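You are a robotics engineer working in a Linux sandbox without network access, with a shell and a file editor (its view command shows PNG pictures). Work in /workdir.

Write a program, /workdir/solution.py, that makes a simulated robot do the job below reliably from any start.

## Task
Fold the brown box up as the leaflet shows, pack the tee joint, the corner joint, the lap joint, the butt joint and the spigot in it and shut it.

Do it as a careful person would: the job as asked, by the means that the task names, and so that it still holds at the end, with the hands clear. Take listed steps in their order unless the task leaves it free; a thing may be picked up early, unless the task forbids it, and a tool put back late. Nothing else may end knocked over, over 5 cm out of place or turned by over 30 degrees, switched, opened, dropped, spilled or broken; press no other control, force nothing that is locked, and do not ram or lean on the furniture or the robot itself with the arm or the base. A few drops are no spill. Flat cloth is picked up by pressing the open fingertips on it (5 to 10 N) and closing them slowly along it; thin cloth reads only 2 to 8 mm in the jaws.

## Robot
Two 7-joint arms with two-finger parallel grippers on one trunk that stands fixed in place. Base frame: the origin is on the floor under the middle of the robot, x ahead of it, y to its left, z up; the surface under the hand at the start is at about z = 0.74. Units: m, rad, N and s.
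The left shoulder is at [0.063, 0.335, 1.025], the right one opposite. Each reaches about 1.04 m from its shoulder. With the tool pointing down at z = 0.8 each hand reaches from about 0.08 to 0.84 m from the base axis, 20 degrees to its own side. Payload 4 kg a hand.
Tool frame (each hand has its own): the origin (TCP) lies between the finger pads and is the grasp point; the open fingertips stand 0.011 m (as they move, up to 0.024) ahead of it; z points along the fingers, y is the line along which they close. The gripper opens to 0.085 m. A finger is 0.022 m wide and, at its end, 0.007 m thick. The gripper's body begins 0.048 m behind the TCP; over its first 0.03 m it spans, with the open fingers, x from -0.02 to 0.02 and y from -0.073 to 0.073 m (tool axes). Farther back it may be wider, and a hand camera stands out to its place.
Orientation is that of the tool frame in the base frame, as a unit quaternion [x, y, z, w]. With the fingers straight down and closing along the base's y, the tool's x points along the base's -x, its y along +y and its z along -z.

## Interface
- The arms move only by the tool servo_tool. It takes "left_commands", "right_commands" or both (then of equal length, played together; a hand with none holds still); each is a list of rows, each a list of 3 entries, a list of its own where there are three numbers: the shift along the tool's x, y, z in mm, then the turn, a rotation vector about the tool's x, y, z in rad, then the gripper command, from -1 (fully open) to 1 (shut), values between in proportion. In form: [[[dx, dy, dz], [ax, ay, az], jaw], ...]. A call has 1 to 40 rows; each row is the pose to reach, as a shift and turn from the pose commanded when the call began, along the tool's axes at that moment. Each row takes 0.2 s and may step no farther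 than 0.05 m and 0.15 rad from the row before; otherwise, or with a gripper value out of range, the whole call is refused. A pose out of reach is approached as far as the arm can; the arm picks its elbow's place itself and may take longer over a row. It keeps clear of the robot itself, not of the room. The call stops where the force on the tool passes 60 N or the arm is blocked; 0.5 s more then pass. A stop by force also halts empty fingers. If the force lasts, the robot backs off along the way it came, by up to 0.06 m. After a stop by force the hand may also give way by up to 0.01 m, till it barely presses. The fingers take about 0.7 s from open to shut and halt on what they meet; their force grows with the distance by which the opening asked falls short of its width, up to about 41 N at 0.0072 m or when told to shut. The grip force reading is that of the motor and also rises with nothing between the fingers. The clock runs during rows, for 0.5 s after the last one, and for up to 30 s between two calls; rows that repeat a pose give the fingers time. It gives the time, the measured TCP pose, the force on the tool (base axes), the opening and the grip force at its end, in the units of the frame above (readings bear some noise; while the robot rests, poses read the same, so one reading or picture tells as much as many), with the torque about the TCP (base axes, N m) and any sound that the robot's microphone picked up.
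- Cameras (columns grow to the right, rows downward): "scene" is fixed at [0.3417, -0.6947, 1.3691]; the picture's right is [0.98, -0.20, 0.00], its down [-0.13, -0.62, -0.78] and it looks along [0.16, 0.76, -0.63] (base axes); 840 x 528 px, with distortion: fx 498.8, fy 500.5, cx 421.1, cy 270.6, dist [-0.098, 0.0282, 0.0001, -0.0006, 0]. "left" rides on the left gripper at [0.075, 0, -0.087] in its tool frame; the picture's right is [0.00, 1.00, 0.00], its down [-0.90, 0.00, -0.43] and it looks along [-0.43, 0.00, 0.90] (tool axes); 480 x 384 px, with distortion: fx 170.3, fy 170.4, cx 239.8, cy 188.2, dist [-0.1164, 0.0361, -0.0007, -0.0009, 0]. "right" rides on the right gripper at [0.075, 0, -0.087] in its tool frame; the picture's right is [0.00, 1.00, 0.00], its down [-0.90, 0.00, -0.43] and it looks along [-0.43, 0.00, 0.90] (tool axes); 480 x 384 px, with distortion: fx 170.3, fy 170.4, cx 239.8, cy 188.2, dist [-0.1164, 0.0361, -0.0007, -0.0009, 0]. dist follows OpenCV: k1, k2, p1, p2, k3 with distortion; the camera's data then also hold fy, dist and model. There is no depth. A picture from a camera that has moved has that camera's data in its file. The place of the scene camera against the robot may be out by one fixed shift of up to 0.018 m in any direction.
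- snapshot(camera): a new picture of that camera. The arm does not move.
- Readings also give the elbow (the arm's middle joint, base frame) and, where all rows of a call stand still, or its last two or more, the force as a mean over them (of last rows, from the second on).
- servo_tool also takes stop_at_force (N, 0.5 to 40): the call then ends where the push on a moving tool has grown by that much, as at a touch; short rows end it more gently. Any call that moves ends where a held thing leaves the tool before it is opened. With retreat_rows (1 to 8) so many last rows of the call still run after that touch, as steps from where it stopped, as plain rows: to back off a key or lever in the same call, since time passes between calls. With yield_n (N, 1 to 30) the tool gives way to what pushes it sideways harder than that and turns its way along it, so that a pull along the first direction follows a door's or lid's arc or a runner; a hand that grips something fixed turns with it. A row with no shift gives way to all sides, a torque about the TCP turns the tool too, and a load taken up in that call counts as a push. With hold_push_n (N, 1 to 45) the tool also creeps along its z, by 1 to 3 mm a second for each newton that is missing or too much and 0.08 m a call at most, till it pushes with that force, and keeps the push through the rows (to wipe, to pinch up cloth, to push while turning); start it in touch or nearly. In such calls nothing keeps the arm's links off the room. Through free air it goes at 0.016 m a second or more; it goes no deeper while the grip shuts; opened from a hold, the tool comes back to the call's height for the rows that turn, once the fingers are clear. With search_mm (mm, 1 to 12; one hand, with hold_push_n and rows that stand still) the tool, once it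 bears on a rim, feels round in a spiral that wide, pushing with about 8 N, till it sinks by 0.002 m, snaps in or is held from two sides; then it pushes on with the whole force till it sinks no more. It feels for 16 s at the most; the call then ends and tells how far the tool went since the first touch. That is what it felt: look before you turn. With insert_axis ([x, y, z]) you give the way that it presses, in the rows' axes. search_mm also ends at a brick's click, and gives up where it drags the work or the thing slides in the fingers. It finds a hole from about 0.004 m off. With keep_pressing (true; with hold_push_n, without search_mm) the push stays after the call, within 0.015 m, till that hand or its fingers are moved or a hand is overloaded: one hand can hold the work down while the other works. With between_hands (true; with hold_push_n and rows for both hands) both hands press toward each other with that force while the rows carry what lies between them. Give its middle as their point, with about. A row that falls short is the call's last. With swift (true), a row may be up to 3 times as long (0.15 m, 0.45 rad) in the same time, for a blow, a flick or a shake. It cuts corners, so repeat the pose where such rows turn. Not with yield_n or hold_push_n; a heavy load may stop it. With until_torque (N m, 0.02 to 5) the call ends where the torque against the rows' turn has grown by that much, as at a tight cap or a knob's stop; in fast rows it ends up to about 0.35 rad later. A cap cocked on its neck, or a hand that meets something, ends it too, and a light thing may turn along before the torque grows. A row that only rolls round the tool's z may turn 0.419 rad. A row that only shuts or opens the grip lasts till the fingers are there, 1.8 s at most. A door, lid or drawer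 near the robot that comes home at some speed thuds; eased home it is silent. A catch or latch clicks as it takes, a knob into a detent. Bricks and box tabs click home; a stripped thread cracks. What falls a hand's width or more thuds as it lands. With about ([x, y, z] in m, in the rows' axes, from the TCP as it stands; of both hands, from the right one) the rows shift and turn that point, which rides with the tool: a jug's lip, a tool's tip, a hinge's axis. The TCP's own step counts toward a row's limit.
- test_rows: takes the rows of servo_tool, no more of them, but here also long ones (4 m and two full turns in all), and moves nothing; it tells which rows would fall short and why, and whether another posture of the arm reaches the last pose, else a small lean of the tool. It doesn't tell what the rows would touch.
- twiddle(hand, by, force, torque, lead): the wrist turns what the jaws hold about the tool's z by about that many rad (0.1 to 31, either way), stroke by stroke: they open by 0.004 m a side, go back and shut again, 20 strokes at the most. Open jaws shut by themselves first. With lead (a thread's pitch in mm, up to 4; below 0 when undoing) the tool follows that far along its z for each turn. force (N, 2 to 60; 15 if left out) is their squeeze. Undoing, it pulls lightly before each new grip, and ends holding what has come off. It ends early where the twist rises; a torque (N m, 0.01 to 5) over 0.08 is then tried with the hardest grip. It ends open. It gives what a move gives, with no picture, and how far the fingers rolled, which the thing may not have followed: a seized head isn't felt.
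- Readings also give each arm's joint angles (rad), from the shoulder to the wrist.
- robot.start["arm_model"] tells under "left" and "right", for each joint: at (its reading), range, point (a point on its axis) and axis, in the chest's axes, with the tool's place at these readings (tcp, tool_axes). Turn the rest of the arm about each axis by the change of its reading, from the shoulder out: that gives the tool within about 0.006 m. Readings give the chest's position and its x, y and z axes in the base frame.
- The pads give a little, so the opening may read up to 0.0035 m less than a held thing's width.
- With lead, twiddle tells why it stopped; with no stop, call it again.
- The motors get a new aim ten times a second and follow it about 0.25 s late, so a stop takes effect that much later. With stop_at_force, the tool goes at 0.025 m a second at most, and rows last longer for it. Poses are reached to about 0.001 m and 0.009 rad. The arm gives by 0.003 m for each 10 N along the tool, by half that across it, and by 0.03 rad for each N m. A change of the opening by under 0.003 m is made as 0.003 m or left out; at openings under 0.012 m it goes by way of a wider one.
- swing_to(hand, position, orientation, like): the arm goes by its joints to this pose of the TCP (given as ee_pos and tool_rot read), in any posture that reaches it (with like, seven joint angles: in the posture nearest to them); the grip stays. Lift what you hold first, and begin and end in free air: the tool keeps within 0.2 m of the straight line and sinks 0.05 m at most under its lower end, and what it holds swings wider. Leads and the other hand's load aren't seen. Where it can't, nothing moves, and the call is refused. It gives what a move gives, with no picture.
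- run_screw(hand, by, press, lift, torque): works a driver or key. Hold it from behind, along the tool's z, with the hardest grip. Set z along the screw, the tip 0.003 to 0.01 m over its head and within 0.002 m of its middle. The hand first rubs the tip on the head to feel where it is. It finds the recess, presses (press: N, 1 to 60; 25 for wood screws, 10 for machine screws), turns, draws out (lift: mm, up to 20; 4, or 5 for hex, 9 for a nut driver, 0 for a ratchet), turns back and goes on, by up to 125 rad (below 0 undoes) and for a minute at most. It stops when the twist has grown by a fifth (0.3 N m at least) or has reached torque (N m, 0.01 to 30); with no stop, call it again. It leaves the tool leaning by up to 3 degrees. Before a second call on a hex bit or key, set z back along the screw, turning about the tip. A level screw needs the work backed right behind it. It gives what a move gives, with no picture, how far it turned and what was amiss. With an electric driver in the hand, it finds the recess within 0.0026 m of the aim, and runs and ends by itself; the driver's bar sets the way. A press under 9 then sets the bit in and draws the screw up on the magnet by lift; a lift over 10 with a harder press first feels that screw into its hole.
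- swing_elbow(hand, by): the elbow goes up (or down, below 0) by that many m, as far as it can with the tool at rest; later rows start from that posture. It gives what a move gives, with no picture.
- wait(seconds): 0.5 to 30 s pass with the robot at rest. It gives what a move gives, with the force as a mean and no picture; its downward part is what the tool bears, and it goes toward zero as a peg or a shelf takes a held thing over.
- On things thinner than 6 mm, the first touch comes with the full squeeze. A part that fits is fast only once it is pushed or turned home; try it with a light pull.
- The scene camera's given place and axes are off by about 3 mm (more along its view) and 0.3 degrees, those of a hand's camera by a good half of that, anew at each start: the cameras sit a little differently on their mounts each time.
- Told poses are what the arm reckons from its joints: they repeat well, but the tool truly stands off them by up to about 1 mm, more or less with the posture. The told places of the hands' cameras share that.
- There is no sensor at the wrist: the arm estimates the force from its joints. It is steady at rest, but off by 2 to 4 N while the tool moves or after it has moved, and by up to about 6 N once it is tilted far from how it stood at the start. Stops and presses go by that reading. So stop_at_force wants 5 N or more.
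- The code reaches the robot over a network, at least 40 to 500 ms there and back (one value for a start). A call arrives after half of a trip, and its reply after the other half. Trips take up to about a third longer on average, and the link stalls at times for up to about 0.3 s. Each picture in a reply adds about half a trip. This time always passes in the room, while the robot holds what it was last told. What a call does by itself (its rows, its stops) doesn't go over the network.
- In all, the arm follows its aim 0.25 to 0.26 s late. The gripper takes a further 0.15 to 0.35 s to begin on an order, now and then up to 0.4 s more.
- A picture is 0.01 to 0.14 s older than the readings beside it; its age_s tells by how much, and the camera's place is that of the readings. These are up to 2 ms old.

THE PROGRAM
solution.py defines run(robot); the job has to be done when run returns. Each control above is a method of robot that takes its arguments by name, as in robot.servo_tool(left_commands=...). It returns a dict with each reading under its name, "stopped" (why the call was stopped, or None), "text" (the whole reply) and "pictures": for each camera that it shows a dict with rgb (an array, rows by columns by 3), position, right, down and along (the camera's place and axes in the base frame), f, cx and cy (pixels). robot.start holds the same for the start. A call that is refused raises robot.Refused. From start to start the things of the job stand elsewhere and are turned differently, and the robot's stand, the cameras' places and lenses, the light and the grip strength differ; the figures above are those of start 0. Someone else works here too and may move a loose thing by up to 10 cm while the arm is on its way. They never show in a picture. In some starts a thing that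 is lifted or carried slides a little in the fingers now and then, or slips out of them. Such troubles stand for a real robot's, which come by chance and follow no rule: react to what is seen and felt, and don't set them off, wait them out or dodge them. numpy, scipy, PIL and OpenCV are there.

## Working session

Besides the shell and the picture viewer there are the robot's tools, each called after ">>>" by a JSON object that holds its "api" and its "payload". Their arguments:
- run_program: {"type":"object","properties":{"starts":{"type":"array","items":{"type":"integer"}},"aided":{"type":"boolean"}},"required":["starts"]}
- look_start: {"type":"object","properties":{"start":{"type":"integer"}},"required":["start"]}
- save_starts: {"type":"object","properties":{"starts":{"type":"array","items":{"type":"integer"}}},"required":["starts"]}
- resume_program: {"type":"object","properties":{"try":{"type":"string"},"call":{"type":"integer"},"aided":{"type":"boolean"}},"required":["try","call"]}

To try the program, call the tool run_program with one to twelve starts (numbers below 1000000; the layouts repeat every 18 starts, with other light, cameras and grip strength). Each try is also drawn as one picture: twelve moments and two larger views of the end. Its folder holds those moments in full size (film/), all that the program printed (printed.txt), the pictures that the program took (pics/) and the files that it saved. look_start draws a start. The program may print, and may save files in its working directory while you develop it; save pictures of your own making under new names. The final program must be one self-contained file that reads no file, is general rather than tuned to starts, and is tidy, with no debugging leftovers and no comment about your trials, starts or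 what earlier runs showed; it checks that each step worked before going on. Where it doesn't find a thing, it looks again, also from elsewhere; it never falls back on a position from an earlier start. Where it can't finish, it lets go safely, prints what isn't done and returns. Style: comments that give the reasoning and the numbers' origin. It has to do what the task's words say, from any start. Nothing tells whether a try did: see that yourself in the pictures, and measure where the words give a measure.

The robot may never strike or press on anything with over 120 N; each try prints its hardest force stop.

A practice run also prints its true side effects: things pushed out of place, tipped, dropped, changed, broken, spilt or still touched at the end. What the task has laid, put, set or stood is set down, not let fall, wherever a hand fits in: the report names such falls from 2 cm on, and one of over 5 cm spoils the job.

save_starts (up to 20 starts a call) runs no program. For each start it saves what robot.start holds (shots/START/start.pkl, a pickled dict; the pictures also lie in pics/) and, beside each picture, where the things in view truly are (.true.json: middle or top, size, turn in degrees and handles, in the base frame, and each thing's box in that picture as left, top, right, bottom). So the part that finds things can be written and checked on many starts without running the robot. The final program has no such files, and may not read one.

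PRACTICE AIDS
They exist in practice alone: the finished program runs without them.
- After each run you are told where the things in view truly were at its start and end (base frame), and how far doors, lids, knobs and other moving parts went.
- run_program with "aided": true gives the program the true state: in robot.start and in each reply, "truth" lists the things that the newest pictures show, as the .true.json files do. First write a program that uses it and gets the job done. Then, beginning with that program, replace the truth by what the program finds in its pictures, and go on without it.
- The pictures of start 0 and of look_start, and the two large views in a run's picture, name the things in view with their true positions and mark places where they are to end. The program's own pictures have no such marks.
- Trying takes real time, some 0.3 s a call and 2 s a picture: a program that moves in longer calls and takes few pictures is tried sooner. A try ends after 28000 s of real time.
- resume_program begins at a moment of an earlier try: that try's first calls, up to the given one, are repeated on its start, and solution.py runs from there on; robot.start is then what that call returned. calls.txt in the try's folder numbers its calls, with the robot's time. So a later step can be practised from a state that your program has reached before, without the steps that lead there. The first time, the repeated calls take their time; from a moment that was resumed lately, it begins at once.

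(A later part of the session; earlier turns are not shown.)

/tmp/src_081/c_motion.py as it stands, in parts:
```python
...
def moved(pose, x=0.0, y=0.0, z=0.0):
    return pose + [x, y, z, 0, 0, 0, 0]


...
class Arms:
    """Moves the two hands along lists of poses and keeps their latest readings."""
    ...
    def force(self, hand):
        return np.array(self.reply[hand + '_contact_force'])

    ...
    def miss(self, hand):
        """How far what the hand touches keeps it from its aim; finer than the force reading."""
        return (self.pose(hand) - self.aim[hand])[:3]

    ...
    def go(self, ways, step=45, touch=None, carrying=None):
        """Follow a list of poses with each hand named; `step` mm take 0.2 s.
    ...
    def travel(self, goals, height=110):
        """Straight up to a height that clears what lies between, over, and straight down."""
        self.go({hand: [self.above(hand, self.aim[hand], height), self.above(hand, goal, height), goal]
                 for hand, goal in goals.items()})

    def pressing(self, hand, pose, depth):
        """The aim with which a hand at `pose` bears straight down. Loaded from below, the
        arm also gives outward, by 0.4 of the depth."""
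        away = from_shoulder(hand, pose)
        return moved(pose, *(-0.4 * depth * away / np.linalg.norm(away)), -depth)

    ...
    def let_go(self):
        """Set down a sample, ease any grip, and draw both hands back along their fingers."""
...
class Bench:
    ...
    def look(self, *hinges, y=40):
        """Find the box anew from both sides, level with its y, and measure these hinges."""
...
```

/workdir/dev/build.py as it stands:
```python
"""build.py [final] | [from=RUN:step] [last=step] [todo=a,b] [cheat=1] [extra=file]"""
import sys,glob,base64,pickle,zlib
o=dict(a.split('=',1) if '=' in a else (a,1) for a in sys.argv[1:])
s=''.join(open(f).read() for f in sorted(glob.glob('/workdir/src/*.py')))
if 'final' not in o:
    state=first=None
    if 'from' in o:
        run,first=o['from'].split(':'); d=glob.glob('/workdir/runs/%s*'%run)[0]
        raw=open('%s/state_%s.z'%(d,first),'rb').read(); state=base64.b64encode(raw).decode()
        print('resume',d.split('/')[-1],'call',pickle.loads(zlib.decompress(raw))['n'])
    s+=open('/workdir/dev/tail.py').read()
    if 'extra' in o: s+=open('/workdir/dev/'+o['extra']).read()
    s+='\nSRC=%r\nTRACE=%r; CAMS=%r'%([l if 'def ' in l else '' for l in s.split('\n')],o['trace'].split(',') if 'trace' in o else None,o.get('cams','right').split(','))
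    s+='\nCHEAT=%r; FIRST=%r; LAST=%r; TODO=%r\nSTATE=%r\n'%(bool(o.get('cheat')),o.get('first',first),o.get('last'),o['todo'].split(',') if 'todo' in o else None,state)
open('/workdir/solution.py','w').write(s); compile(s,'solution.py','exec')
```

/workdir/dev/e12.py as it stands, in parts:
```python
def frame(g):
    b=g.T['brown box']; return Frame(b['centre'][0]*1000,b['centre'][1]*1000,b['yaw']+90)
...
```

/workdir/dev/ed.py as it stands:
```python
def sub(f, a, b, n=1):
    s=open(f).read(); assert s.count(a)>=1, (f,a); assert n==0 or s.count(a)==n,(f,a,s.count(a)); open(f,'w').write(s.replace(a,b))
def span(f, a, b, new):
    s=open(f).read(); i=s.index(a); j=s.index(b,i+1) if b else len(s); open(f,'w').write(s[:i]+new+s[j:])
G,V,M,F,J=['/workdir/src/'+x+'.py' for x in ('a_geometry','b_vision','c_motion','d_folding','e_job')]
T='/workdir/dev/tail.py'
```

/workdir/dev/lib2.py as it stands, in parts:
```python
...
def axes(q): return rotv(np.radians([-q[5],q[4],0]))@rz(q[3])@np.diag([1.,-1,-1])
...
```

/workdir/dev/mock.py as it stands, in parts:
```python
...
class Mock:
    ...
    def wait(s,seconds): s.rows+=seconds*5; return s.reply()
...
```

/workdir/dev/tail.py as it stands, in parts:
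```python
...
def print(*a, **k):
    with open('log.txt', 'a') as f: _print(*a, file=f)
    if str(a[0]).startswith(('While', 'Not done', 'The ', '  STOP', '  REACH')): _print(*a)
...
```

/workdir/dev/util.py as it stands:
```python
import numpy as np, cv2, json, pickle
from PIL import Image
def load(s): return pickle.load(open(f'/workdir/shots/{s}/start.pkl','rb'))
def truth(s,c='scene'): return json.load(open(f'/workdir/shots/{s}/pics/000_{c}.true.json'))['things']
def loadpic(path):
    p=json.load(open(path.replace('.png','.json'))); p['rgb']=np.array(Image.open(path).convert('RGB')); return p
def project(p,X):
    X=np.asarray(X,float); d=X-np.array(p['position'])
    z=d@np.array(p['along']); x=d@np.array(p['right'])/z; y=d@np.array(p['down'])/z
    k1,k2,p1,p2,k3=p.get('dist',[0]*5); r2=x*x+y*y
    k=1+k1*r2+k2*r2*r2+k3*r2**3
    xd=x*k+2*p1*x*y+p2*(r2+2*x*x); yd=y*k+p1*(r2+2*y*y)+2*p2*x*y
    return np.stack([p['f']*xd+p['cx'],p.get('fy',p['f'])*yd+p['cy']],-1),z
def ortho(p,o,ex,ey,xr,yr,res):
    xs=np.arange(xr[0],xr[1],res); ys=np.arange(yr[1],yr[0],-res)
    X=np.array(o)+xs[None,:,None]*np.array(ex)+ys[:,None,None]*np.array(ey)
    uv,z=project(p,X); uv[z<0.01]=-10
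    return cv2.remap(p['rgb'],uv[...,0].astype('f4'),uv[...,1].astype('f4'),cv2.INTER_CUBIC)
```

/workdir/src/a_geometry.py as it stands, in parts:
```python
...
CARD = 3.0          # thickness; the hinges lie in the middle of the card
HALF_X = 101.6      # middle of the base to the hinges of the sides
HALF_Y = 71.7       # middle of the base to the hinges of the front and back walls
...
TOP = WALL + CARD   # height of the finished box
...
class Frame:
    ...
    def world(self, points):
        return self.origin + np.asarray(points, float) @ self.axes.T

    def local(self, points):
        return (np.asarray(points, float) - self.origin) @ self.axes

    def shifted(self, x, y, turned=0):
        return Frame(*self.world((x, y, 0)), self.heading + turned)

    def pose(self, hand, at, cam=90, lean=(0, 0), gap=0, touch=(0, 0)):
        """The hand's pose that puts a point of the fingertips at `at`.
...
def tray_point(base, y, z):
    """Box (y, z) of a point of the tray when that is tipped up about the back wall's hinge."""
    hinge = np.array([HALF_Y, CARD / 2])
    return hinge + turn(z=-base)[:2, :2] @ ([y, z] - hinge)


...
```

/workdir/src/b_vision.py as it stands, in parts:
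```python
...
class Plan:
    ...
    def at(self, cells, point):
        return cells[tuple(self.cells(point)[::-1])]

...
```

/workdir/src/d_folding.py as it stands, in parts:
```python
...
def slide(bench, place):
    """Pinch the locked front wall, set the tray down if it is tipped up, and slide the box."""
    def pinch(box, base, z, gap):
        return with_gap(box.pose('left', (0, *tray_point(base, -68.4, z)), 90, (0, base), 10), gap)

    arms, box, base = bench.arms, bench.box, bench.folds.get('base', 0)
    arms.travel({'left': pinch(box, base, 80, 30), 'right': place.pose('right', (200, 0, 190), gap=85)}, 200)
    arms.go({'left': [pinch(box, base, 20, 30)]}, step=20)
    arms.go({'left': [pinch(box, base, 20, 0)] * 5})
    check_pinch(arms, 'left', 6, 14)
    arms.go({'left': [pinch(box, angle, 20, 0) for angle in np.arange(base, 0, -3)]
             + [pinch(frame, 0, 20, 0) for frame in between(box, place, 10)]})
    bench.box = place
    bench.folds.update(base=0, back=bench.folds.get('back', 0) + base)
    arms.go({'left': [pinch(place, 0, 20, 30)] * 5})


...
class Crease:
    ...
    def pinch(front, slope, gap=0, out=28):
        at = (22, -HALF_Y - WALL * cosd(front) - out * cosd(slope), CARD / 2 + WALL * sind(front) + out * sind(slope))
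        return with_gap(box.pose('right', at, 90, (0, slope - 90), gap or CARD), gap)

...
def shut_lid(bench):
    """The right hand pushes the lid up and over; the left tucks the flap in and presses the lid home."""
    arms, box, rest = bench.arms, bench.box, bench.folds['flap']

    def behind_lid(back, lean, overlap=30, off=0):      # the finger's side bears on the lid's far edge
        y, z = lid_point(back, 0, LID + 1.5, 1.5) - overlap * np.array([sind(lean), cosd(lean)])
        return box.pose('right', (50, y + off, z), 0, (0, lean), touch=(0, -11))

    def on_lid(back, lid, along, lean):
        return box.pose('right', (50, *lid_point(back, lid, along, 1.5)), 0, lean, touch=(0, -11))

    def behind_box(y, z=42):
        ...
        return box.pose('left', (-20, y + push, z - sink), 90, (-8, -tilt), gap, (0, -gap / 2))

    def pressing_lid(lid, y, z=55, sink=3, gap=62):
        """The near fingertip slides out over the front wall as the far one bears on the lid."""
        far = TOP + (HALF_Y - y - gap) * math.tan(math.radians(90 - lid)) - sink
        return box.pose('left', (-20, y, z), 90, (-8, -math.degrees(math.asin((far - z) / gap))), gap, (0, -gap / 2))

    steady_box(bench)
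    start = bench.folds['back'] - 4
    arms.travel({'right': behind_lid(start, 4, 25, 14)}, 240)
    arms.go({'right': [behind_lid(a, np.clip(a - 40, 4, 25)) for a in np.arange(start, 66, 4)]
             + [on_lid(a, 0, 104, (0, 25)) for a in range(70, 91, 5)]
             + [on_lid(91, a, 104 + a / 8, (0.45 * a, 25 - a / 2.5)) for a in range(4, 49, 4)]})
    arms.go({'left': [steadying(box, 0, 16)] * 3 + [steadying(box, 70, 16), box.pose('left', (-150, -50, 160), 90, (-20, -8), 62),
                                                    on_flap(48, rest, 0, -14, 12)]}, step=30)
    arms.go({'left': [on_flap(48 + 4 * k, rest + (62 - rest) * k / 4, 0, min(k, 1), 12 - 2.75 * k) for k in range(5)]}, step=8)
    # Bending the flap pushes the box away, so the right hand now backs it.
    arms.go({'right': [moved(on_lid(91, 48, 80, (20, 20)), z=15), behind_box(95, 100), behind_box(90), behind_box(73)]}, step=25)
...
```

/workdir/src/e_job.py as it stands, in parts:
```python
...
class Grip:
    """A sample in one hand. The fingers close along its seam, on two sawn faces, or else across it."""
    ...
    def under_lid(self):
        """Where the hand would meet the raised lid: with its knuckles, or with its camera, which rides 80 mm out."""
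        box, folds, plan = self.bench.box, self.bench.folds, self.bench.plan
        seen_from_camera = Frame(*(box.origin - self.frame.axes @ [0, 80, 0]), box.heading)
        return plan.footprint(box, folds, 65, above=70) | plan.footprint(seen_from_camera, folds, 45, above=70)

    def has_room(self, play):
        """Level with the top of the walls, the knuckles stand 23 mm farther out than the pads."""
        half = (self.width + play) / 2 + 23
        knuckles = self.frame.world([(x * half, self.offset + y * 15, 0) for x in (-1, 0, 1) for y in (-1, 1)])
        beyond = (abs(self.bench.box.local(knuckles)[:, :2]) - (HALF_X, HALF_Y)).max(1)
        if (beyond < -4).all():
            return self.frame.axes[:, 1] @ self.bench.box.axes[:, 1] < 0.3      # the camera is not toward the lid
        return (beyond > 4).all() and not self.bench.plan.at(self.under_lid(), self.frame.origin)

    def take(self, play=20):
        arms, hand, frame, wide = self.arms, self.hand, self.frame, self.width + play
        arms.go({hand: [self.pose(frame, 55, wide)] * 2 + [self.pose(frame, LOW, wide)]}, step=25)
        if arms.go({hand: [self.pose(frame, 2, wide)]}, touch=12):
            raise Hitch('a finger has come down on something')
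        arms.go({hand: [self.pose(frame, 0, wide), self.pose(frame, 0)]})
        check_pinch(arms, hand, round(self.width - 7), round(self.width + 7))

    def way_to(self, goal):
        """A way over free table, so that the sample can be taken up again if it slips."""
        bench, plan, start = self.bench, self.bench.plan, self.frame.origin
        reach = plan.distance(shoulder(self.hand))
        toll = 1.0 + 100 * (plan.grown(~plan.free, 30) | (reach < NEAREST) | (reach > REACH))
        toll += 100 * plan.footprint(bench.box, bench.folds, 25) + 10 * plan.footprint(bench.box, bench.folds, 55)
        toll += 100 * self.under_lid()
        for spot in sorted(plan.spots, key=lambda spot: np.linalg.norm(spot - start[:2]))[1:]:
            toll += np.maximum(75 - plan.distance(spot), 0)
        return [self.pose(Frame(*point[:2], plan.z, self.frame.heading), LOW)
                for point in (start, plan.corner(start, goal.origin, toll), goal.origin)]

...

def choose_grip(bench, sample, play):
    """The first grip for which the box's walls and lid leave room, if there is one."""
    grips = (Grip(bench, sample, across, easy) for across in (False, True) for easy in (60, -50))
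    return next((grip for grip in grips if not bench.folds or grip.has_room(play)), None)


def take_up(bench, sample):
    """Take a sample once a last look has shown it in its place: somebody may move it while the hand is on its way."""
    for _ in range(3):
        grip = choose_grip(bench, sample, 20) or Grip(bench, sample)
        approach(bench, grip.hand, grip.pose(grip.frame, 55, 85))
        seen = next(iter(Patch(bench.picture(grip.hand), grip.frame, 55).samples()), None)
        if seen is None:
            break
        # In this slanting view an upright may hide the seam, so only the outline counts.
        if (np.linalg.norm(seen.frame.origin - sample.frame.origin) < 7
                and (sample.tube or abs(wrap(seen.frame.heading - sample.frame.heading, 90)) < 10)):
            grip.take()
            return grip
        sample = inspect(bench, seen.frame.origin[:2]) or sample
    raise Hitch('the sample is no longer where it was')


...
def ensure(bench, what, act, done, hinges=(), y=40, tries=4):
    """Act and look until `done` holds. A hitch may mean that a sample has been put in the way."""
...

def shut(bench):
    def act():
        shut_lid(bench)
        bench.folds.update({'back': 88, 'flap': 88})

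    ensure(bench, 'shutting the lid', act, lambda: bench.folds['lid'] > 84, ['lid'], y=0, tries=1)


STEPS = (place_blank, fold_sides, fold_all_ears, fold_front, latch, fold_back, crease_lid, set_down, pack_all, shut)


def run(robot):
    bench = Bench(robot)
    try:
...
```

View /workdir/runs/082_start152/film.png

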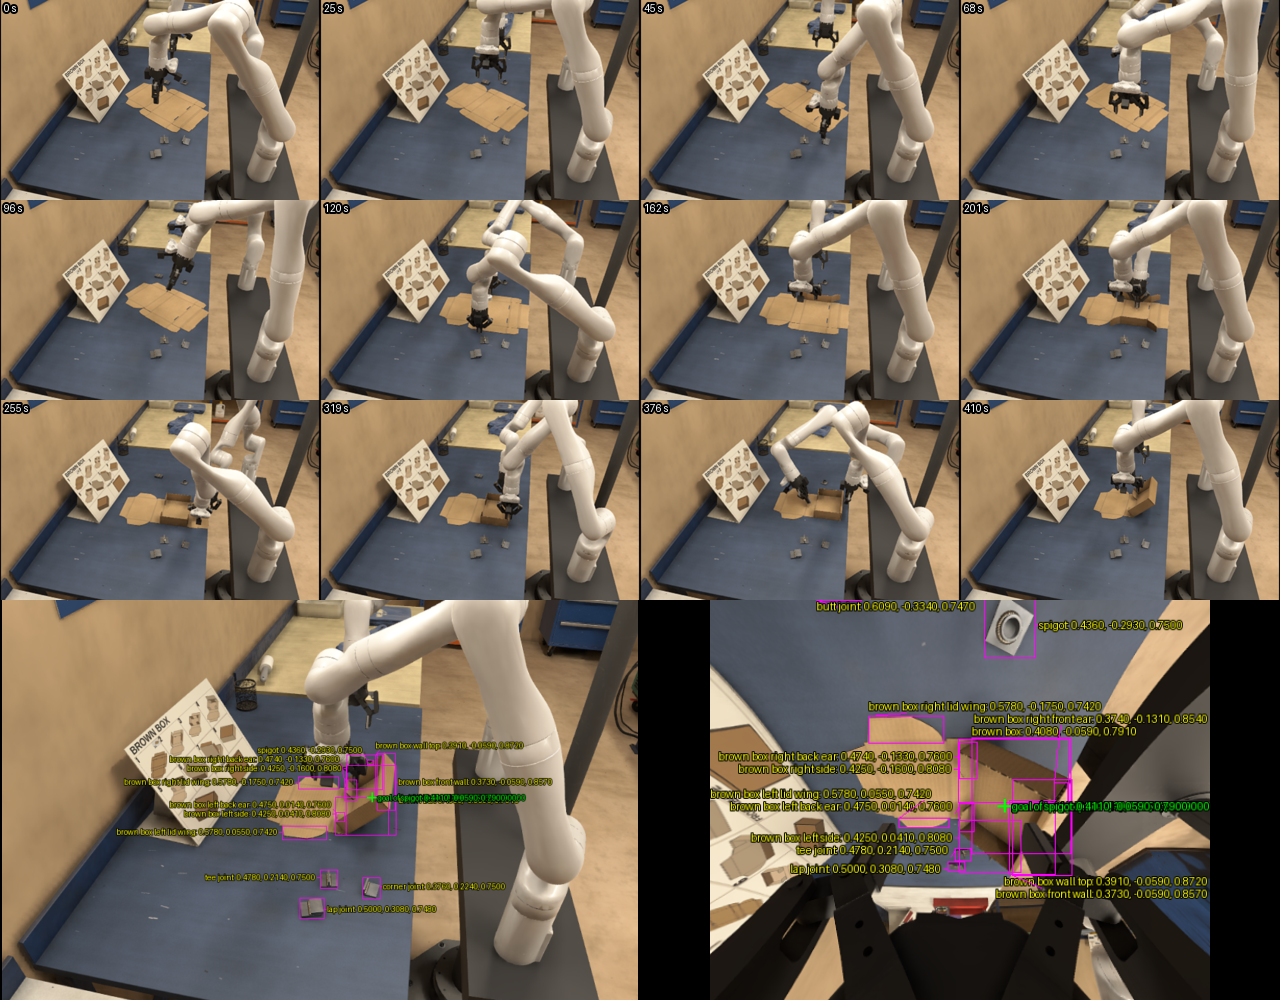

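```bash
cd /workdir; python3 dev/build.py from=082_start152:end first=crease_lid
```

```text
resume 082_start152 call 185
```

>>> {"api": "resume_program", "payload": {"try": "082_start152", "call": 185, "aided": true}}

```text
start 152: the program ran to its end; ended at 791 s after 158 calls; force stops 0; side effects: none; picture: runs/083_start152/film.png
truly, at the start (base frame, m): brown box middle [0.472, -0.032, 0.741], turned -119.0 degrees; tee joint middle [0.478, 0.214, 0.75], turned -78.0 degrees; brown box inside top [0.474, -0.033, 0.743], turned -119.0 degrees; corner joint middle [0.376, 0.202, 0.75], turned -99.0 degrees; lap joint middle [0.5, 0.308, 0.748], turned 108.0 degrees; butt joint middle [0.553, -0.269, 0.747], turned 73.0 degrees; spigot middle [0.436, -0.293, 0.75], turned -21.0 degrees; brown box left front ear middle [0.449, 0.125, 0.741], turned to -0.0 degrees (shut 90.0, open 0.0); brown box right back ear middle [0.493, -0.188, 0.741], turned to 0.0 degrees (shut 90.0, open 0.0); brown box left side middle [0.534, 0.077, 0.741], turned to 0.0 degrees (shut 90.0, open 0.0); brown box right lid wing middle [0.58, -0.226, 0.741], turned to 0.0 degrees (shut 90.0, open 0.0); brown box right side middle [0.41, -0.142, 0.741], turned to 0.0 degrees (shut 90.0, open 0.0); brown box back wall middle [0.556, -0.08, 0.741], turned to -0.0 degrees (shut 90.0, open 0.0); brown box lid middle [0.634, -0.124, 0.741], turned to 0.0 degrees (shut 90.0, open 0.0); brown box left back ear middle [0.617, 0.03, 0.741], turned to 0.0 degrees (shut 90.0, open 0.0); brown box front wall middle [0.389, 0.015, 0.741], turned to -0.0 degrees (shut 90.0, open 0.0)
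truly, at the end (base frame, m): brown box left lid wing middle [0.392, 0.035, 0.769], turned to 94.9 degrees (shut 90.0, open 0.0); brown box right side middle [0.387, -0.161, 0.766], turned to 91.4 degrees (shut 90.0, open 0.0); brown box left side middle [0.387, 0.04, 0.766], turned to 91.4 degrees (shut 90.0, open 0.0); brown box lid middle [0.394, -0.06, 0.787], turned to 94.8 degrees (shut 90.0, open 0.0); brown box wall top middle [0.319, -0.06, 0.79], turned to 84.5 degrees (shut 90.0, open 0.0); brown box inner wall middle [0.322, -0.06, 0.767], turned to 94.6 degrees (shut 90.0, open 0.0); brown box lid flap middle [0.327, -0.06, 0.764], turned to 84.9 degrees (shut 90.0, open 0.0); brown box back wall middle [0.46, -0.06, 0.766], turned to 87.5 degrees (shut 90.0, open 0.0); brown box front wall middle [0.315, -0.06, 0.766], turned to 89.4 degrees (shut 90.0, open 0.0)
truly, parts that move: brown box left front ear turns from 90 (shut) to 0 (open) degrees: -0 at the start, -0 to -0 on the way, -0 at the end; brown box right back ear turns from 90 (shut) to 0 (open) degrees: 0 at the start, 0 to 90.4 on the way, 89.5 at the end; brown box left side turns from 90 (shut) to 0 (open) degrees: 0 at the start, 0 to 91.5 on the way, 91.4 at the end; brown box right lid wing turns from 90 (shut) to 0 (open) degrees: 0 at the start, 0 to 159.3 on the way, 94.6 at the end; brown box right side turns from 90 (shut) to 0 (open) degrees: 0 at the start, 0 to 91.5 on the way, 91.4 at the end; brown box back wall turns from 90 (shut) to 0 (open) degrees: -0 at the start, -0.2 to 90.5 on the way, 87.5 at the end; brown box lid turns from 90 (shut) to 0 (open) degrees: 0 at the start, -0.4 to 94.8 on the way, 94.8 at the end; brown box left back ear turns from 90 (shut) to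 0 (open) degrees: 0 at the start, 0 to 90.4 on the way, 89.5 at the end
  STOP 335 stopped in row 6 (left hand): the held thing left the tool; the commanded pose is now the measured one
```

```bash
cd /workdir; cat runs/083_start152/log.txt | cut -c1-230; ls runs/083_start152/pics | tail -8; sed -n '330,343p' runs/083_start152/calls.txt
```

```text
== crease_lid 185 real 0
look 195 t=428 [388.1 -57.8] -0.8 base=43 flap=53 n 298 0 | err [-17.9  -0.8] 0.2 tilt rim=91 inner=88 rs=92 rbe=88 ls=92 lbe=88
look 207 t=459 [387.9 -57.7] -0.9 base=43 right wing=97 n 335 0 | err [-18.1  -0.7] 0.1 tilt front=89 rim=91 inner=88 rs=92 rbe=88 rw=95 ls=92 lbe=88
look 219 t=490 [387.9 -57.8] -0.8 base=43 left wing=97 n 359 0 | err [-18.1  -0.8] 0.2 tilt front=89 rim=91 inner=88 rs=91 rbe=88 rw=95 ls=92 lbe=88 lw=95
== set_down 219 real 76
look 228 t=509 [391.7 -60.2] 0.0 back=40 n 350 0 | err [ 1.7 -0.2] 0.0  front=89 rim=91 inner=88 back=40 flap=50 rs=91 rbe=88 rw=95 ls=92 lbe=88 lw=95
== pack_all 228 real 92
survey 240 [390.2 -60.4 740.2] 0.0 limits 285.0 612.5 [378. 225.] [ 438. -290.] [478. 215.] [501. 311.] [ 613. -337.]
  moved 257-268 tee jo [478. 214.] [ 366. -106.  753.] 
  moved 270-281 corner [376. 224.] [363. -15. 753.] 
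  moved 283-294 lap jo [500. 308.] [420. -14. 751.] 
  moved 296-307 butt j [ 609. -334.] [ 418. -106.  750.] 
  moved 309-320 spigot [ 436. -293.] [393. -60. 753.] 
look 324 t=732 [391.9 -60.2] 0.0 back=40 n 344 0 | err [ 1.9 -0.2] 0.0  front=89 rim=88 inner=91 back=40 flap=50 rs=91 rbe=88 rw=95 ls=92 lbe=88 lw=95
== shut 324 real 274
  STOP 335 stopped in row 6 (left hand): the held thing left the tool; the commanded pose is now the measured one
  aim off right [-0.5  0.  -1.5  0.1  0.  -0.2  0. ]
look 343 t=790 [387.  -60.6] 0.2 lid=94 n 355 0 | err [-0.  -0.6] 0.2  front=89 rim=84 inner=95 back=40 lid=95 flap=50 rs=91 rbe=90 rw=95 ls=91 lbe=90 lw=95
real 345
373_right.json
373_right.png
374_left.json
374_left.png
393_right.json
393_right.png
394_left.json
394_left.png
330 752.5 s servo_tool
331 755.3 s servo_tool
332 758.1 s servo_tool
333 760.7 s servo_tool
334 763.1 s servo_tool
335 765.2 s servo_tool
336 767.1 s servo_tool
337 777.7 s wait
338 782.7 s servo_tool
339 785.7 s servo_tool
340 789.2 s servo_tool
341 790.3 s wait
342 790.4 s snapshot
343 790.6 s snapshot
```

View /workdir/runs/083_start152/film.png

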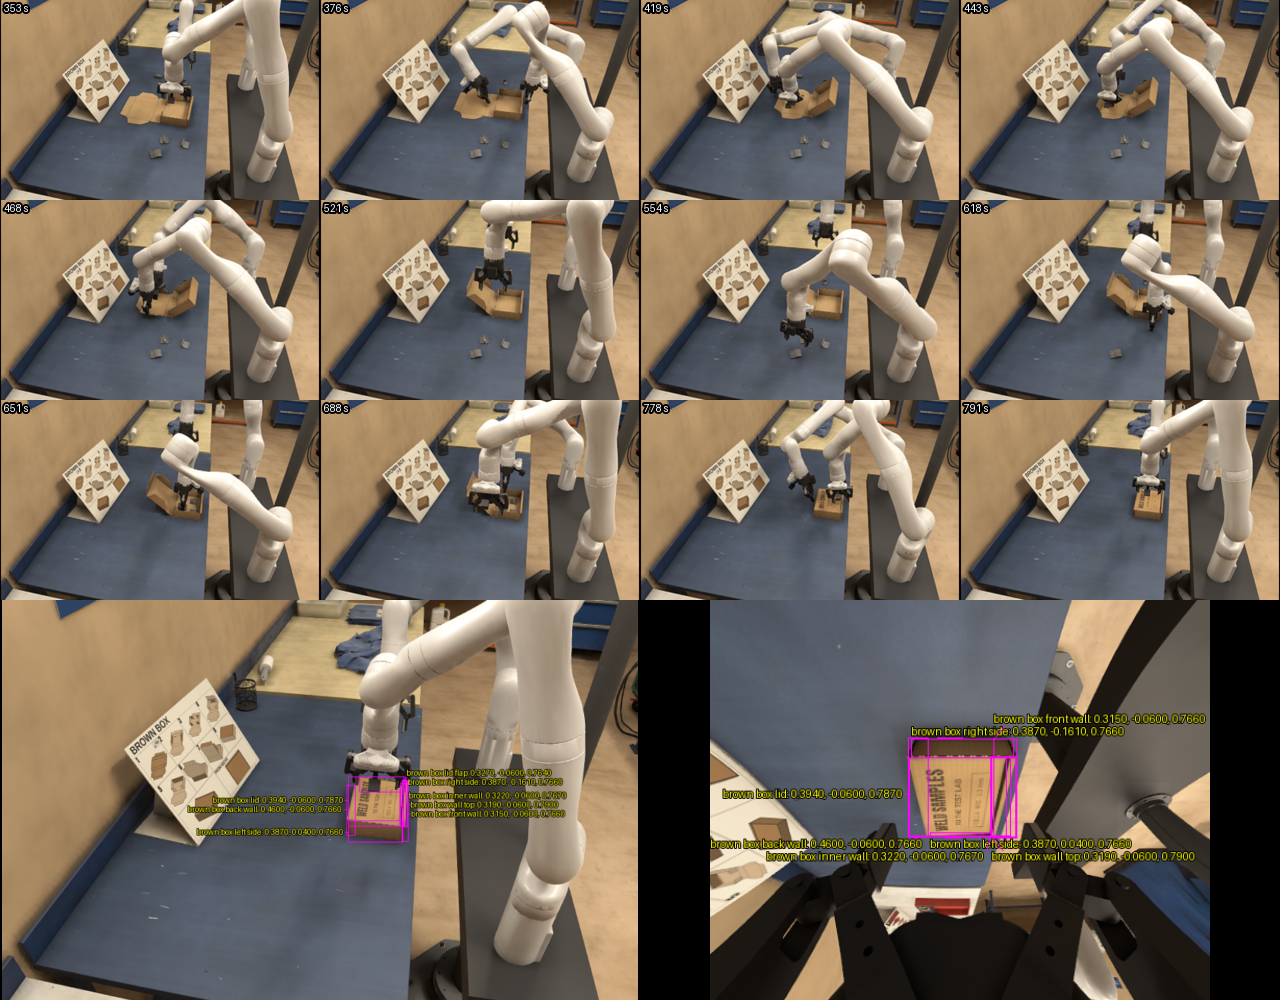

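```bash
cd /workdir; cat > dev/e31.py <<'EOF'

def creep(bench):
    R = bench.robot
    def show(tag):
        n = R.n
        for c in ('right', 'left', 'scene'): R.snapshot(camera=c)
        print(tag, 't=%.0f' % R.t, {k[10:]: (v['now'], v['centre'][2]) for k, v in R.T.items() if v['n'] > n and 'now' in v and any(w in k for w in ('top', 'inner', 'flap', 'back wall', 'box lid'))})
    show('start')
    for _ in range(5):
        bench.arms.wait(30); show('wait')
    arms, box = bench.arms, bench.box
    p = box.pose('right', (0, -62, TOP), 90)
    arms.travel({'right': moved(p, z=10), 'left': box.pose('left', (-250, 0, 200), gap=85)})
    for d in (10, 16, 21):
        arms.go({'right': [arms.pressing('right', p, d)] * 3}, step=4); print(arms.force('right'), arms.miss('right')); show('press')
    arms.wait(5)
    arms.go({'right': [p, moved(p, z=20)]}, step=6)
    bench.look('lid', y=0); show('after')
    for _ in range(3):
        bench.arms.wait(30); show('wait')
EOF
python3 dev/build.py from=083_start152:end todo=creep extra=e31.py
```

```text
resume 083_start152 call 343
```

>>> {"api": "resume_program", "payload": {"try": "083_start152", "call": 343, "aided": true}}

```text
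start 152: the program ran to its end; ended at 1063 s after 57 calls; force stops 0; side effects: none; picture: runs/084_start152/film.png
truly, at the start (base frame, m): brown box middle [0.472, -0.032, 0.741], turned -119.0 degrees; tee joint middle [0.478, 0.214, 0.75], turned -78.0 degrees; brown box inside top [0.474, -0.033, 0.743], turned -119.0 degrees; corner joint middle [0.376, 0.202, 0.75], turned -99.0 degrees; lap joint middle [0.5, 0.308, 0.748], turned 108.0 degrees; butt joint middle [0.553, -0.269, 0.747], turned 73.0 degrees; spigot middle [0.436, -0.293, 0.75], turned -21.0 degrees; brown box left front ear middle [0.449, 0.125, 0.741], turned to -0.0 degrees (shut 90.0, open 0.0); brown box right back ear middle [0.493, -0.188, 0.741], turned to 0.0 degrees (shut 90.0, open 0.0); brown box left side middle [0.534, 0.077, 0.741], turned to 0.0 degrees (shut 90.0, open 0.0); brown box right lid wing middle [0.58, -0.226, 0.741], turned to 0.0 degrees (shut 90.0, open 0.0); brown box right side middle [0.41, -0.142, 0.741], turned to 0.0 degrees (shut 90.0, open 0.0); brown box back wall middle [0.556, -0.08, 0.741], turned to -0.0 degrees (shut 90.0, open 0.0); brown box lid middle [0.634, -0.124, 0.741], turned to 0.0 degrees (shut 90.0, open 0.0); brown box left back ear middle [0.617, 0.03, 0.741], turned to 0.0 degrees (shut 90.0, open 0.0); brown box front wall middle [0.389, 0.015, 0.741], turned to -0.0 degrees (shut 90.0, open 0.0)
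truly, at the end (base frame, m): brown box left side middle [0.387, 0.041, 0.766], turned to 91.4 degrees (shut 90.0, open 0.0); brown box right side middle [0.387, -0.161, 0.766], turned to 91.4 degrees (shut 90.0, open 0.0); brown box lid middle [0.394, -0.06, 0.787], turned to 94.6 degrees (shut 90.0, open 0.0); brown box wall top middle [0.319, -0.06, 0.789], turned to 94.2 degrees (shut 90.0, open 0.0); brown box lid flap middle [0.326, -0.06, 0.765], turned to 83.5 degrees (shut 90.0, open 0.0); brown box inner wall middle [0.322, -0.06, 0.765], turned to 86.3 degrees (shut 90.0, open 0.0); brown box back wall middle [0.46, -0.06, 0.766], turned to 87.5 degrees (shut 90.0, open 0.0); brown box front wall middle [0.315, -0.06, 0.766], turned to 89.5 degrees (shut 90.0, open 0.0)
truly, parts that move: brown box left front ear turns from 90 (shut) to 0 (open) degrees: -0 at the start, -0 to -0 on the way, -0 at the end; brown box right back ear turns from 90 (shut) to 0 (open) degrees: 0 at the start, 0 to 90.4 on the way, 89.5 at the end; brown box left side turns from 90 (shut) to 0 (open) degrees: 0 at the start, 0 to 91.5 on the way, 91.4 at the end; brown box right lid wing turns from 90 (shut) to 0 (open) degrees: 0 at the start, 0 to 159.3 on the way, 94.5 at the end; brown box right side turns from 90 (shut) to 0 (open) degrees: 0 at the start, 0 to 91.5 on the way, 91.4 at the end; brown box back wall turns from 90 (shut) to 0 (open) degrees: -0 at the start, -0 to 90.5 on the way, 87.5 at the end; brown box lid turns from 90 (shut) to 0 (open) degrees: 0 at the start, -0.4 to 94.8 on the way, 94.6 at the end; brown box left back ear turns from 90 (shut) to 0 (open) degrees: 0 at the start, 0 to 90.4 on the way, 89.5 at the end
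```

```bash
cd /workdir; cat runs/084_start152/log.txt | cut -c1-250
```

```text
== creep 343 real 0
start t=0 {'lid': (94.8, 0.787), 'wall top': (84.5, 0.79), 'inner wall': (94.6, 0.767), 'lid flap': (84.9, 0.764), 'back wall': (87.5, 0.766)}
wait t=822 {'lid': (94.8, 0.787), 'wall top': (84.5, 0.79), 'inner wall': (94.6, 0.767), 'lid flap': (84.9, 0.764), 'back wall': (87.5, 0.766)}
wait t=853 {'lid': (94.8, 0.787), 'wall top': (84.5, 0.79), 'inner wall': (94.6, 0.767), 'lid flap': (84.9, 0.764), 'back wall': (87.5, 0.766)}
wait t=884 {'lid': (94.8, 0.787), 'wall top': (84.5, 0.79), 'inner wall': (94.6, 0.767), 'lid flap': (84.9, 0.764), 'back wall': (87.5, 0.766)}
wait t=916 {'lid': (94.8, 0.787), 'wall top': (84.5, 0.79), 'inner wall': (94.6, 0.767), 'lid flap': (84.9, 0.764), 'back wall': (87.5, 0.766)}
wait t=947 {'lid': (94.8, 0.787), 'wall top': (84.5, 0.79), 'inner wall': (94.6, 0.767), 'lid flap': (84.9, 0.764), 'back wall': (87.5, 0.766)}
[ 0.9 -1.4 21.8] [2.1 0.6 9.6]
press t=952 {'lid': (94.8, 0.787), 'wall top': (85.9, 0.79), 'inner wall': (94.6, 0.766), 'lid flap': (83.3, 0.764), 'back wall': (87.5, 0.766)}
[ 1.4 -1.3 30.6] [ 3.6  2.3 14.6]
press t=954 {'lid': (94.6, 0.787), 'wall top': (93.9, 0.789), 'inner wall': (86.7, 0.765), 'lid flap': (83.5, 0.765), 'back wall': (87.5, 0.766)}
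[ 1.7 -2.  41.9] [ 4.8  3.7 19.4]
press t=956 {'lid': (94.6, 0.787), 'wall top': (94.1, 0.789), 'inner wall': (86.5, 0.765), 'lid flap': (83.5, 0.765), 'back wall': (87.5, 0.766)}
look 385 t=968 [387.  -60.6] 0.2 lid=94 n 368 0
after t=968 {'lid': (94.6, 0.787), 'wall top': (94.2, 0.789), 'inner wall': (86.3, 0.765), 'lid flap': (83.5, 0.765), 'back wall': (87.5, 0.766)}
wait t=1000 {'lid': (94.6, 0.787), 'wall top': (94.2, 0.789), 'inner wall': (86.3, 0.765), 'lid flap': (83.5, 0.765), 'back wall': (87.5, 0.766)}
wait t=1031 {'lid': (94.6, 0.787), 'wall top': (94.2, 0.789), 'inner wall': (86.3, 0.765), 'lid flap': (83.5, 0.765), 'back wall': (87.5, 0.766)}
wait t=1062 {'lid': (94.6, 0.787), 'wall top': (94.2, 0.789), 'inner wall': (86.3, 0.765), 'lid flap': (83.5, 0.765), 'back wall': (87.5, 0.766)}
real 269
```

```bash
cd /workdir; cat > /tmp/p2.py <<'EOF'
exec(open('/workdir/dev/ed.py').read())
sub(F,"box.pose('left', (0, *tray_point(base, -68.4, z)), 90, (0, base), 10)","box.pose('left', (-35, *tray_point(base, -68.4, z)), 90, (0, base), 10)")
sub(F,"pinch(box, base, 80, 30), 'right'","pinch(box, base, 68, 30), 'right'")
sub(F,"""    arms, box, rest = bench.arms, bench.box, bench.folds['flap']
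""","""    arms, box = bench.arms, bench.box
    # Released from a right angle, a crease rests at 62 degrees at the most.
    start, rest = min(bench.folds['back'], 50) - 4, min(bench.folds['flap'], 62)
""")
sub(F,"    start = bench.folds['back'] - 4\n","")
s=open(F).read(); open(F,'w').write(s+'''

def seat_rim(bench):
    """Each pinch has let the inner wall's tabs ride up a little in their slots, so press the rim level.
    Where the front wall overhangs the table's edge, the box is first pushed in, or it would tip."""
    arms, front = bench.arms, -HALF_Y - CARD / 2
    box = bench.box.shifted(0, max(bench.edge + 15 - front - bench.box.origin[0], 0))

    def finger(box, y, z):
        return box.pose('left', (0, y, z), -180, touch=(0, 11))

    on_rim = finger(box, front + 17, TOP)
    arms.travel({'left': finger(bench.box, front - 8, 30)}, 130)
    arms.go({'left': [finger(box, front, 30), finger(box, front - 6, 30), finger(box, front - 6, 60), moved(on_rim, z=9),
                      on_rim, *[arms.pressing('left', on_rim, 17)] * 5, on_rim, moved(on_rim, z=9)]}, step=6)
    bench.box = box
''')
span(J,"def shut(bench):","STEPS =",'''def shut(bench):
    def act():
        shut_lid(bench)
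        bench.folds.update(back=88, flap=88)

    def is_shut():
        return bench.folds['lid'] > 84

    ensure(bench, 'shutting the lid', act, is_shut, ['lid'], y=0, tries=3)
    ensure(bench, 'seating the rim', lambda: seat_rim(bench), is_shut, ['lid'], y=0, tries=1)


''')
span(J,"    def has_room(self, play):","    def take(self",'''    def has_room(self, play):
        """Level with the top of the walls, the knuckles stand 23 mm farther out than the pads."""
        bench, half = self.bench, (self.width + play) / 2 + 23
        knuckles = self.frame.world([(x * half, self.offset + y * 15, 0) for x in (-1, 0, 1) for y in (-1, 1)])
        beyond = (abs(bench.box.local(knuckles)[:, :2]) - (HALF_X, HALF_Y)).max(1)
        if not bench.folds:
            return True
        if (beyond < -4).all():
            return self.frame.axes[:, 1] @ bench.box.axes[:, 1] < 0.3      # the camera is not toward the lid
        return (beyond > 4).all() and not bench.plan.at(self.under_lid(), self.frame.origin)

    def crowded(self, play):
        """Whether a finger would come down on another sample; those reach up to 32 mm from their middles."""
        fingers = self.frame.world([(x * ((self.width + play) / 2 + 4), self.offset, 0) for x in (-1, 1)])
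        return any(np.linalg.norm(fingers[:, :2] - spot, axis=1).min() < 38 for spot in self.neighbours())

    def neighbours(self):
        return sorted(self.bench.plan.spots, key=lambda spot: np.linalg.norm(spot - self.frame.origin[:2]))[1:]

''')
sub(J,"for spot in sorted(plan.spots, key=lambda spot: np.linalg.norm(spot - start[:2]))[1:]:","for spot in self.neighbours():")
span(J,"def choose_grip(","def take_up",'''def choose_grip(bench, sample, play):
    """The first grip for which the box leaves room, if there is one, and where possible the other samples too."""
    grips = (Grip(bench, sample, across, easy) for across in (False, True) for easy in (60, -50))
    return min((grip for grip in grips if grip.has_room(play)), key=lambda grip: grip.crowded(play), default=None)


''')
sub(J,'''        bench, half = self.bench, (self.width + play) / 2 + 23
        knuckles = self.frame.world([(x * half, self.offset + y * 15, 0) for x in (-1, 0, 1) for y in (-1, 1)])
        beyond = (abs(bench.box.local(knuckles)[:, :2]) - (HALF_X, HALF_Y)).max(1)
        if not bench.folds:
            return True
''','''        bench, half = self.bench, (self.width + play) / 2 + 23
        if not bench.folds:
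            return True
        knuckles = self.frame.world([(x * half, self.offset + y * 15, 0) for x in (-1, 0, 1) for y in (-1, 1)])
        beyond = (abs(bench.box.local(knuckles)[:, :2]) - (HALF_X, HALF_Y)).max(1)
''')
EOF
python3 /tmp/p2.py; python3 dev/mock.py 2>&1 | cut -c1-250 | sed "s/('lift', 'close'): 7., *//; s/('hold_down', 'close'): 8.//"
cat > dev/e32.py <<'EOF'

_shut_lid = shut_lid
ONCE = []
def shut_lid(bench):
    if ONCE: return _shut_lid(bench)
    ONCE.append(1); g = Arms.go; count = [0]
    def go(self, *a, **k):
        count[0] += 1
        if count[0] > 9: return False
        return g(self, *a, **k)
    Arms.go = go
    try: _shut_lid(bench)
    finally: Arms.go = g
    bench.arms.let_go()
EOF
python3 dev/build.py from=083_start152:shut extra=e32.py
```

```text
0 edge 281 far 804 moves 0 parked 0 t 616 210 {}
1 edge 331 far 841 moves 0 parked 0 t 686 236 {}
2 edge 211 far 718 moves 0 parked 0 t 627 210 {('lift', 'close'): 78}
3 edge 385 far 840 moves 0 parked 0 t 636 215 {}
4 edge 291 far 766 moves 0 parked 0 t 598 202 {}
5 edge 318 far 827 moves 0 parked 0 t 608 210 {}
6 edge 216 far 739 moves 0 parked 0 t 628 210 {('lift', 'close'): 77}
7 edge 264 far 787 moves 0 parked 0 t 658 220 {}
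8 edge 281 far 801 moves 0 parked 0 t 613 210 {}
9 edge 199 far 715 moves 0 parked 0 t 633 218 {('lift', 'close'): 78}
10 edge 207 far 718 moves 0 parked 0 t 615 210 {('lift', 'close'): 78}
11 edge 293 far 817 moves 0 parked 0 t 614 210 {}
12 edge 292 far 799 moves 0 parked 0 t 672 228 {}
13 edge 188 far 704 moves 0 parked 0 t 630 210 {('lift', 'close'): 78}
14 edge 332 far 777 moves 0 parked 0 t 632 207 {}
15 edge 219 far 718 moves 0 parked 0 t 615 210 {('lift', 'close'): 78}
16 edge 335 far 774 moves 0 parked 0 t 644 215 {}
17 edge 333 far 856 moves 0 parked 0 t 580 194 {}
resume 083_start152 call 324
```

>>> {"api": "resume_program", "payload": {"try": "083_start152", "call": 324, "aided": true}}

```text
start 152: the program ran to its end; ended at 888 s after 76 calls; force stops 0; side effects: none; picture: runs/085_start152/film.png
truly, at the start (base frame, m): brown box middle [0.472, -0.032, 0.741], turned -119.0 degrees; tee joint middle [0.478, 0.214, 0.75], turned -78.0 degrees; brown box inside top [0.474, -0.033, 0.743], turned -119.0 degrees; corner joint middle [0.376, 0.202, 0.75], turned -99.0 degrees; lap joint middle [0.5, 0.308, 0.748], turned 108.0 degrees; butt joint middle [0.553, -0.269, 0.747], turned 73.0 degrees; spigot middle [0.436, -0.293, 0.75], turned -21.0 degrees; brown box left front ear middle [0.449, 0.125, 0.741], turned to -0.0 degrees (shut 90.0, open 0.0); brown box right back ear middle [0.493, -0.188, 0.741], turned to 0.0 degrees (shut 90.0, open 0.0); brown box left side middle [0.534, 0.077, 0.741], turned to 0.0 degrees (shut 90.0, open 0.0); brown box right lid wing middle [0.58, -0.226, 0.741], turned to 0.0 degrees (shut 90.0, open 0.0); brown box right side middle [0.41, -0.142, 0.741], turned to 0.0 degrees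 (shut 90.0, open 0.0); brown box back wall middle [0.556, -0.08, 0.741], turned to -0.0 degrees (shut 90.0, open 0.0); brown box lid middle [0.634, -0.124, 0.741], turned to 0.0 degrees (shut 90.0, open 0.0); brown box left back ear middle [0.617, 0.03, 0.741], turned to 0.0 degrees (shut 90.0, open 0.0); brown box front wall middle [0.389, 0.015, 0.741], turned to -0.0 degrees (shut 90.0, open 0.0)
truly, at the end (base frame, m): brown box middle [0.39, -0.06, 0.741], turned -90.0 degrees; tee joint middle [0.366, -0.107, 0.753], turned 90.0 degrees; brown box inside top [0.392, -0.06, 0.743], turned -90.0 degrees; corner joint middle [0.363, -0.015, 0.753], turned 89.0 degrees; lap joint middle [0.42, -0.014, 0.751], turned -90.0 degrees; butt joint middle [0.419, -0.106, 0.75], turned -90.0 degrees; spigot middle [0.393, -0.06, 0.753], turned 90.0 degrees; brown box lid flap middle [0.473, -0.06, 0.919], turned to 66.0 degrees (shut 90.0, open 0.0); brown box right lid wing middle [0.474, -0.156, 0.847], turned to 94.6 degrees (shut 90.0, open 0.0); brown box lid middle [0.492, -0.06, 0.845], turned to 41.5 degrees (shut 90.0, open 0.0); brown box left lid wing middle [0.474, 0.035, 0.847], turned to 94.9 degrees (shut 90.0, open 0.0); brown box right back ear middle [0.459, -0.134, 0.765], turned to 89.0 degrees (shut 90.0, open 0.0); brown box back wall middle [0.478, -0.06, 0.76], turned to 49.4 degrees (shut 90.0, open 0.0); brown box left back ear middle [0.459, 0.014, 0.765], turned to 88.7 degrees (shut 90.0, open 0.0); brown box right side middle [0.39, -0.161, 0.766], turned to 91.4 degrees (shut 90.0, open 0.0); brown box wall top middle [0.322, -0.059, 0.79], turned to 86.5 degrees (shut 90.0, open 0.0)
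truly, parts that move: brown box left front ear turns from 90 (shut) to 0 (open) degrees: -0 at the start, -0 to -0 on the way, -0 at the end; brown box right back ear turns from 90 (shut) to 0 (open) degrees: 0 at the start, 0 to 90 on the way, 89 at the end; brown box left side turns from 90 (shut) to 0 (open) degrees: 0 at the start, 0 to 91.5 on the way, 91.4 at the end; brown box right lid wing turns from 90 (shut) to 0 (open) degrees: 0 at the start, 0 to 159.3 on the way, 94.6 at the end; brown box right side turns from 90 (shut) to 0 (open) degrees: 0 at the start, 0 to 91.5 on the way, 91.4 at the end; brown box back wall turns from 90 (shut) to 0 (open) degrees: -0 at the start, -0 to 90.5 on the way, 49.4 at the end; brown box lid turns from 90 (shut) to 0 (open) degrees: 0 at the start, -0.4 to 74.2 on the way, 41.5 at the end; brown box left back ear turns from 90 (shut) to 0 (open) degrees: 0 at the start, 0 to 90 on the way, 88.7 at the end
While shutting the lid: the left hand reads 0 mm, not 6 to 14
While shutting the lid: the left hand reads 0 mm, not 6 to 14
Not done: shutting the lid has not worked
```

```bash
cd /workdir; cat runs/085_start152/log.txt | cut -c1-250
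```

```text
== shut 324 real 0
look 340 t=782 [390.5 -60.1] -0.4 lid=-4 n 259 34 | err [-0.5 -0.1] 0.6  rim=86 lid=42 flap=66 rs=91 rbe=89 rw=95 ls=91 lbe=89 lw=95
survey 352 [413.2 -60.7 740.2] -1.1 limits 285.0 785.0
look 356 t=807 [419.3 -60.4] -0.7 lid=3 n 238 18 | err [28.3 -0.4] 0.3  rim=86 back=50 lid=42 flap=66 rs=91 rbe=89 rw=95 ls=91 lbe=89 lw=95
While shutting the lid: the left hand reads 0 mm, not 6 to 14
look 365 t=823 [425.2 -60.4] -0.5 lid=9 n 181 16 | err [35.2 -0.4] -0.5  rim=86 back=50 lid=42 flap=66 rs=91 rbe=89 rw=95 ls=91 lbe=89 lw=95
survey 377 [426.6 -60.6 740.2] -0.1 limits 285.0 785.0
While shutting the lid: the left hand reads 0 mm, not 6 to 14
look 386 t=861 [425.2 -60.5] -0.4 lid=9 n 188 17 | err [35.2 -0.5] -0.4  rim=86 back=49 lid=42 flap=66 rs=91 rbe=89 rw=95 ls=91 lbe=89 lw=95
survey 398 [425.7 -60.7 740.2] -0.1 limits 285.0 785.0
Not done: shutting the lid has not worked 
real 292
```

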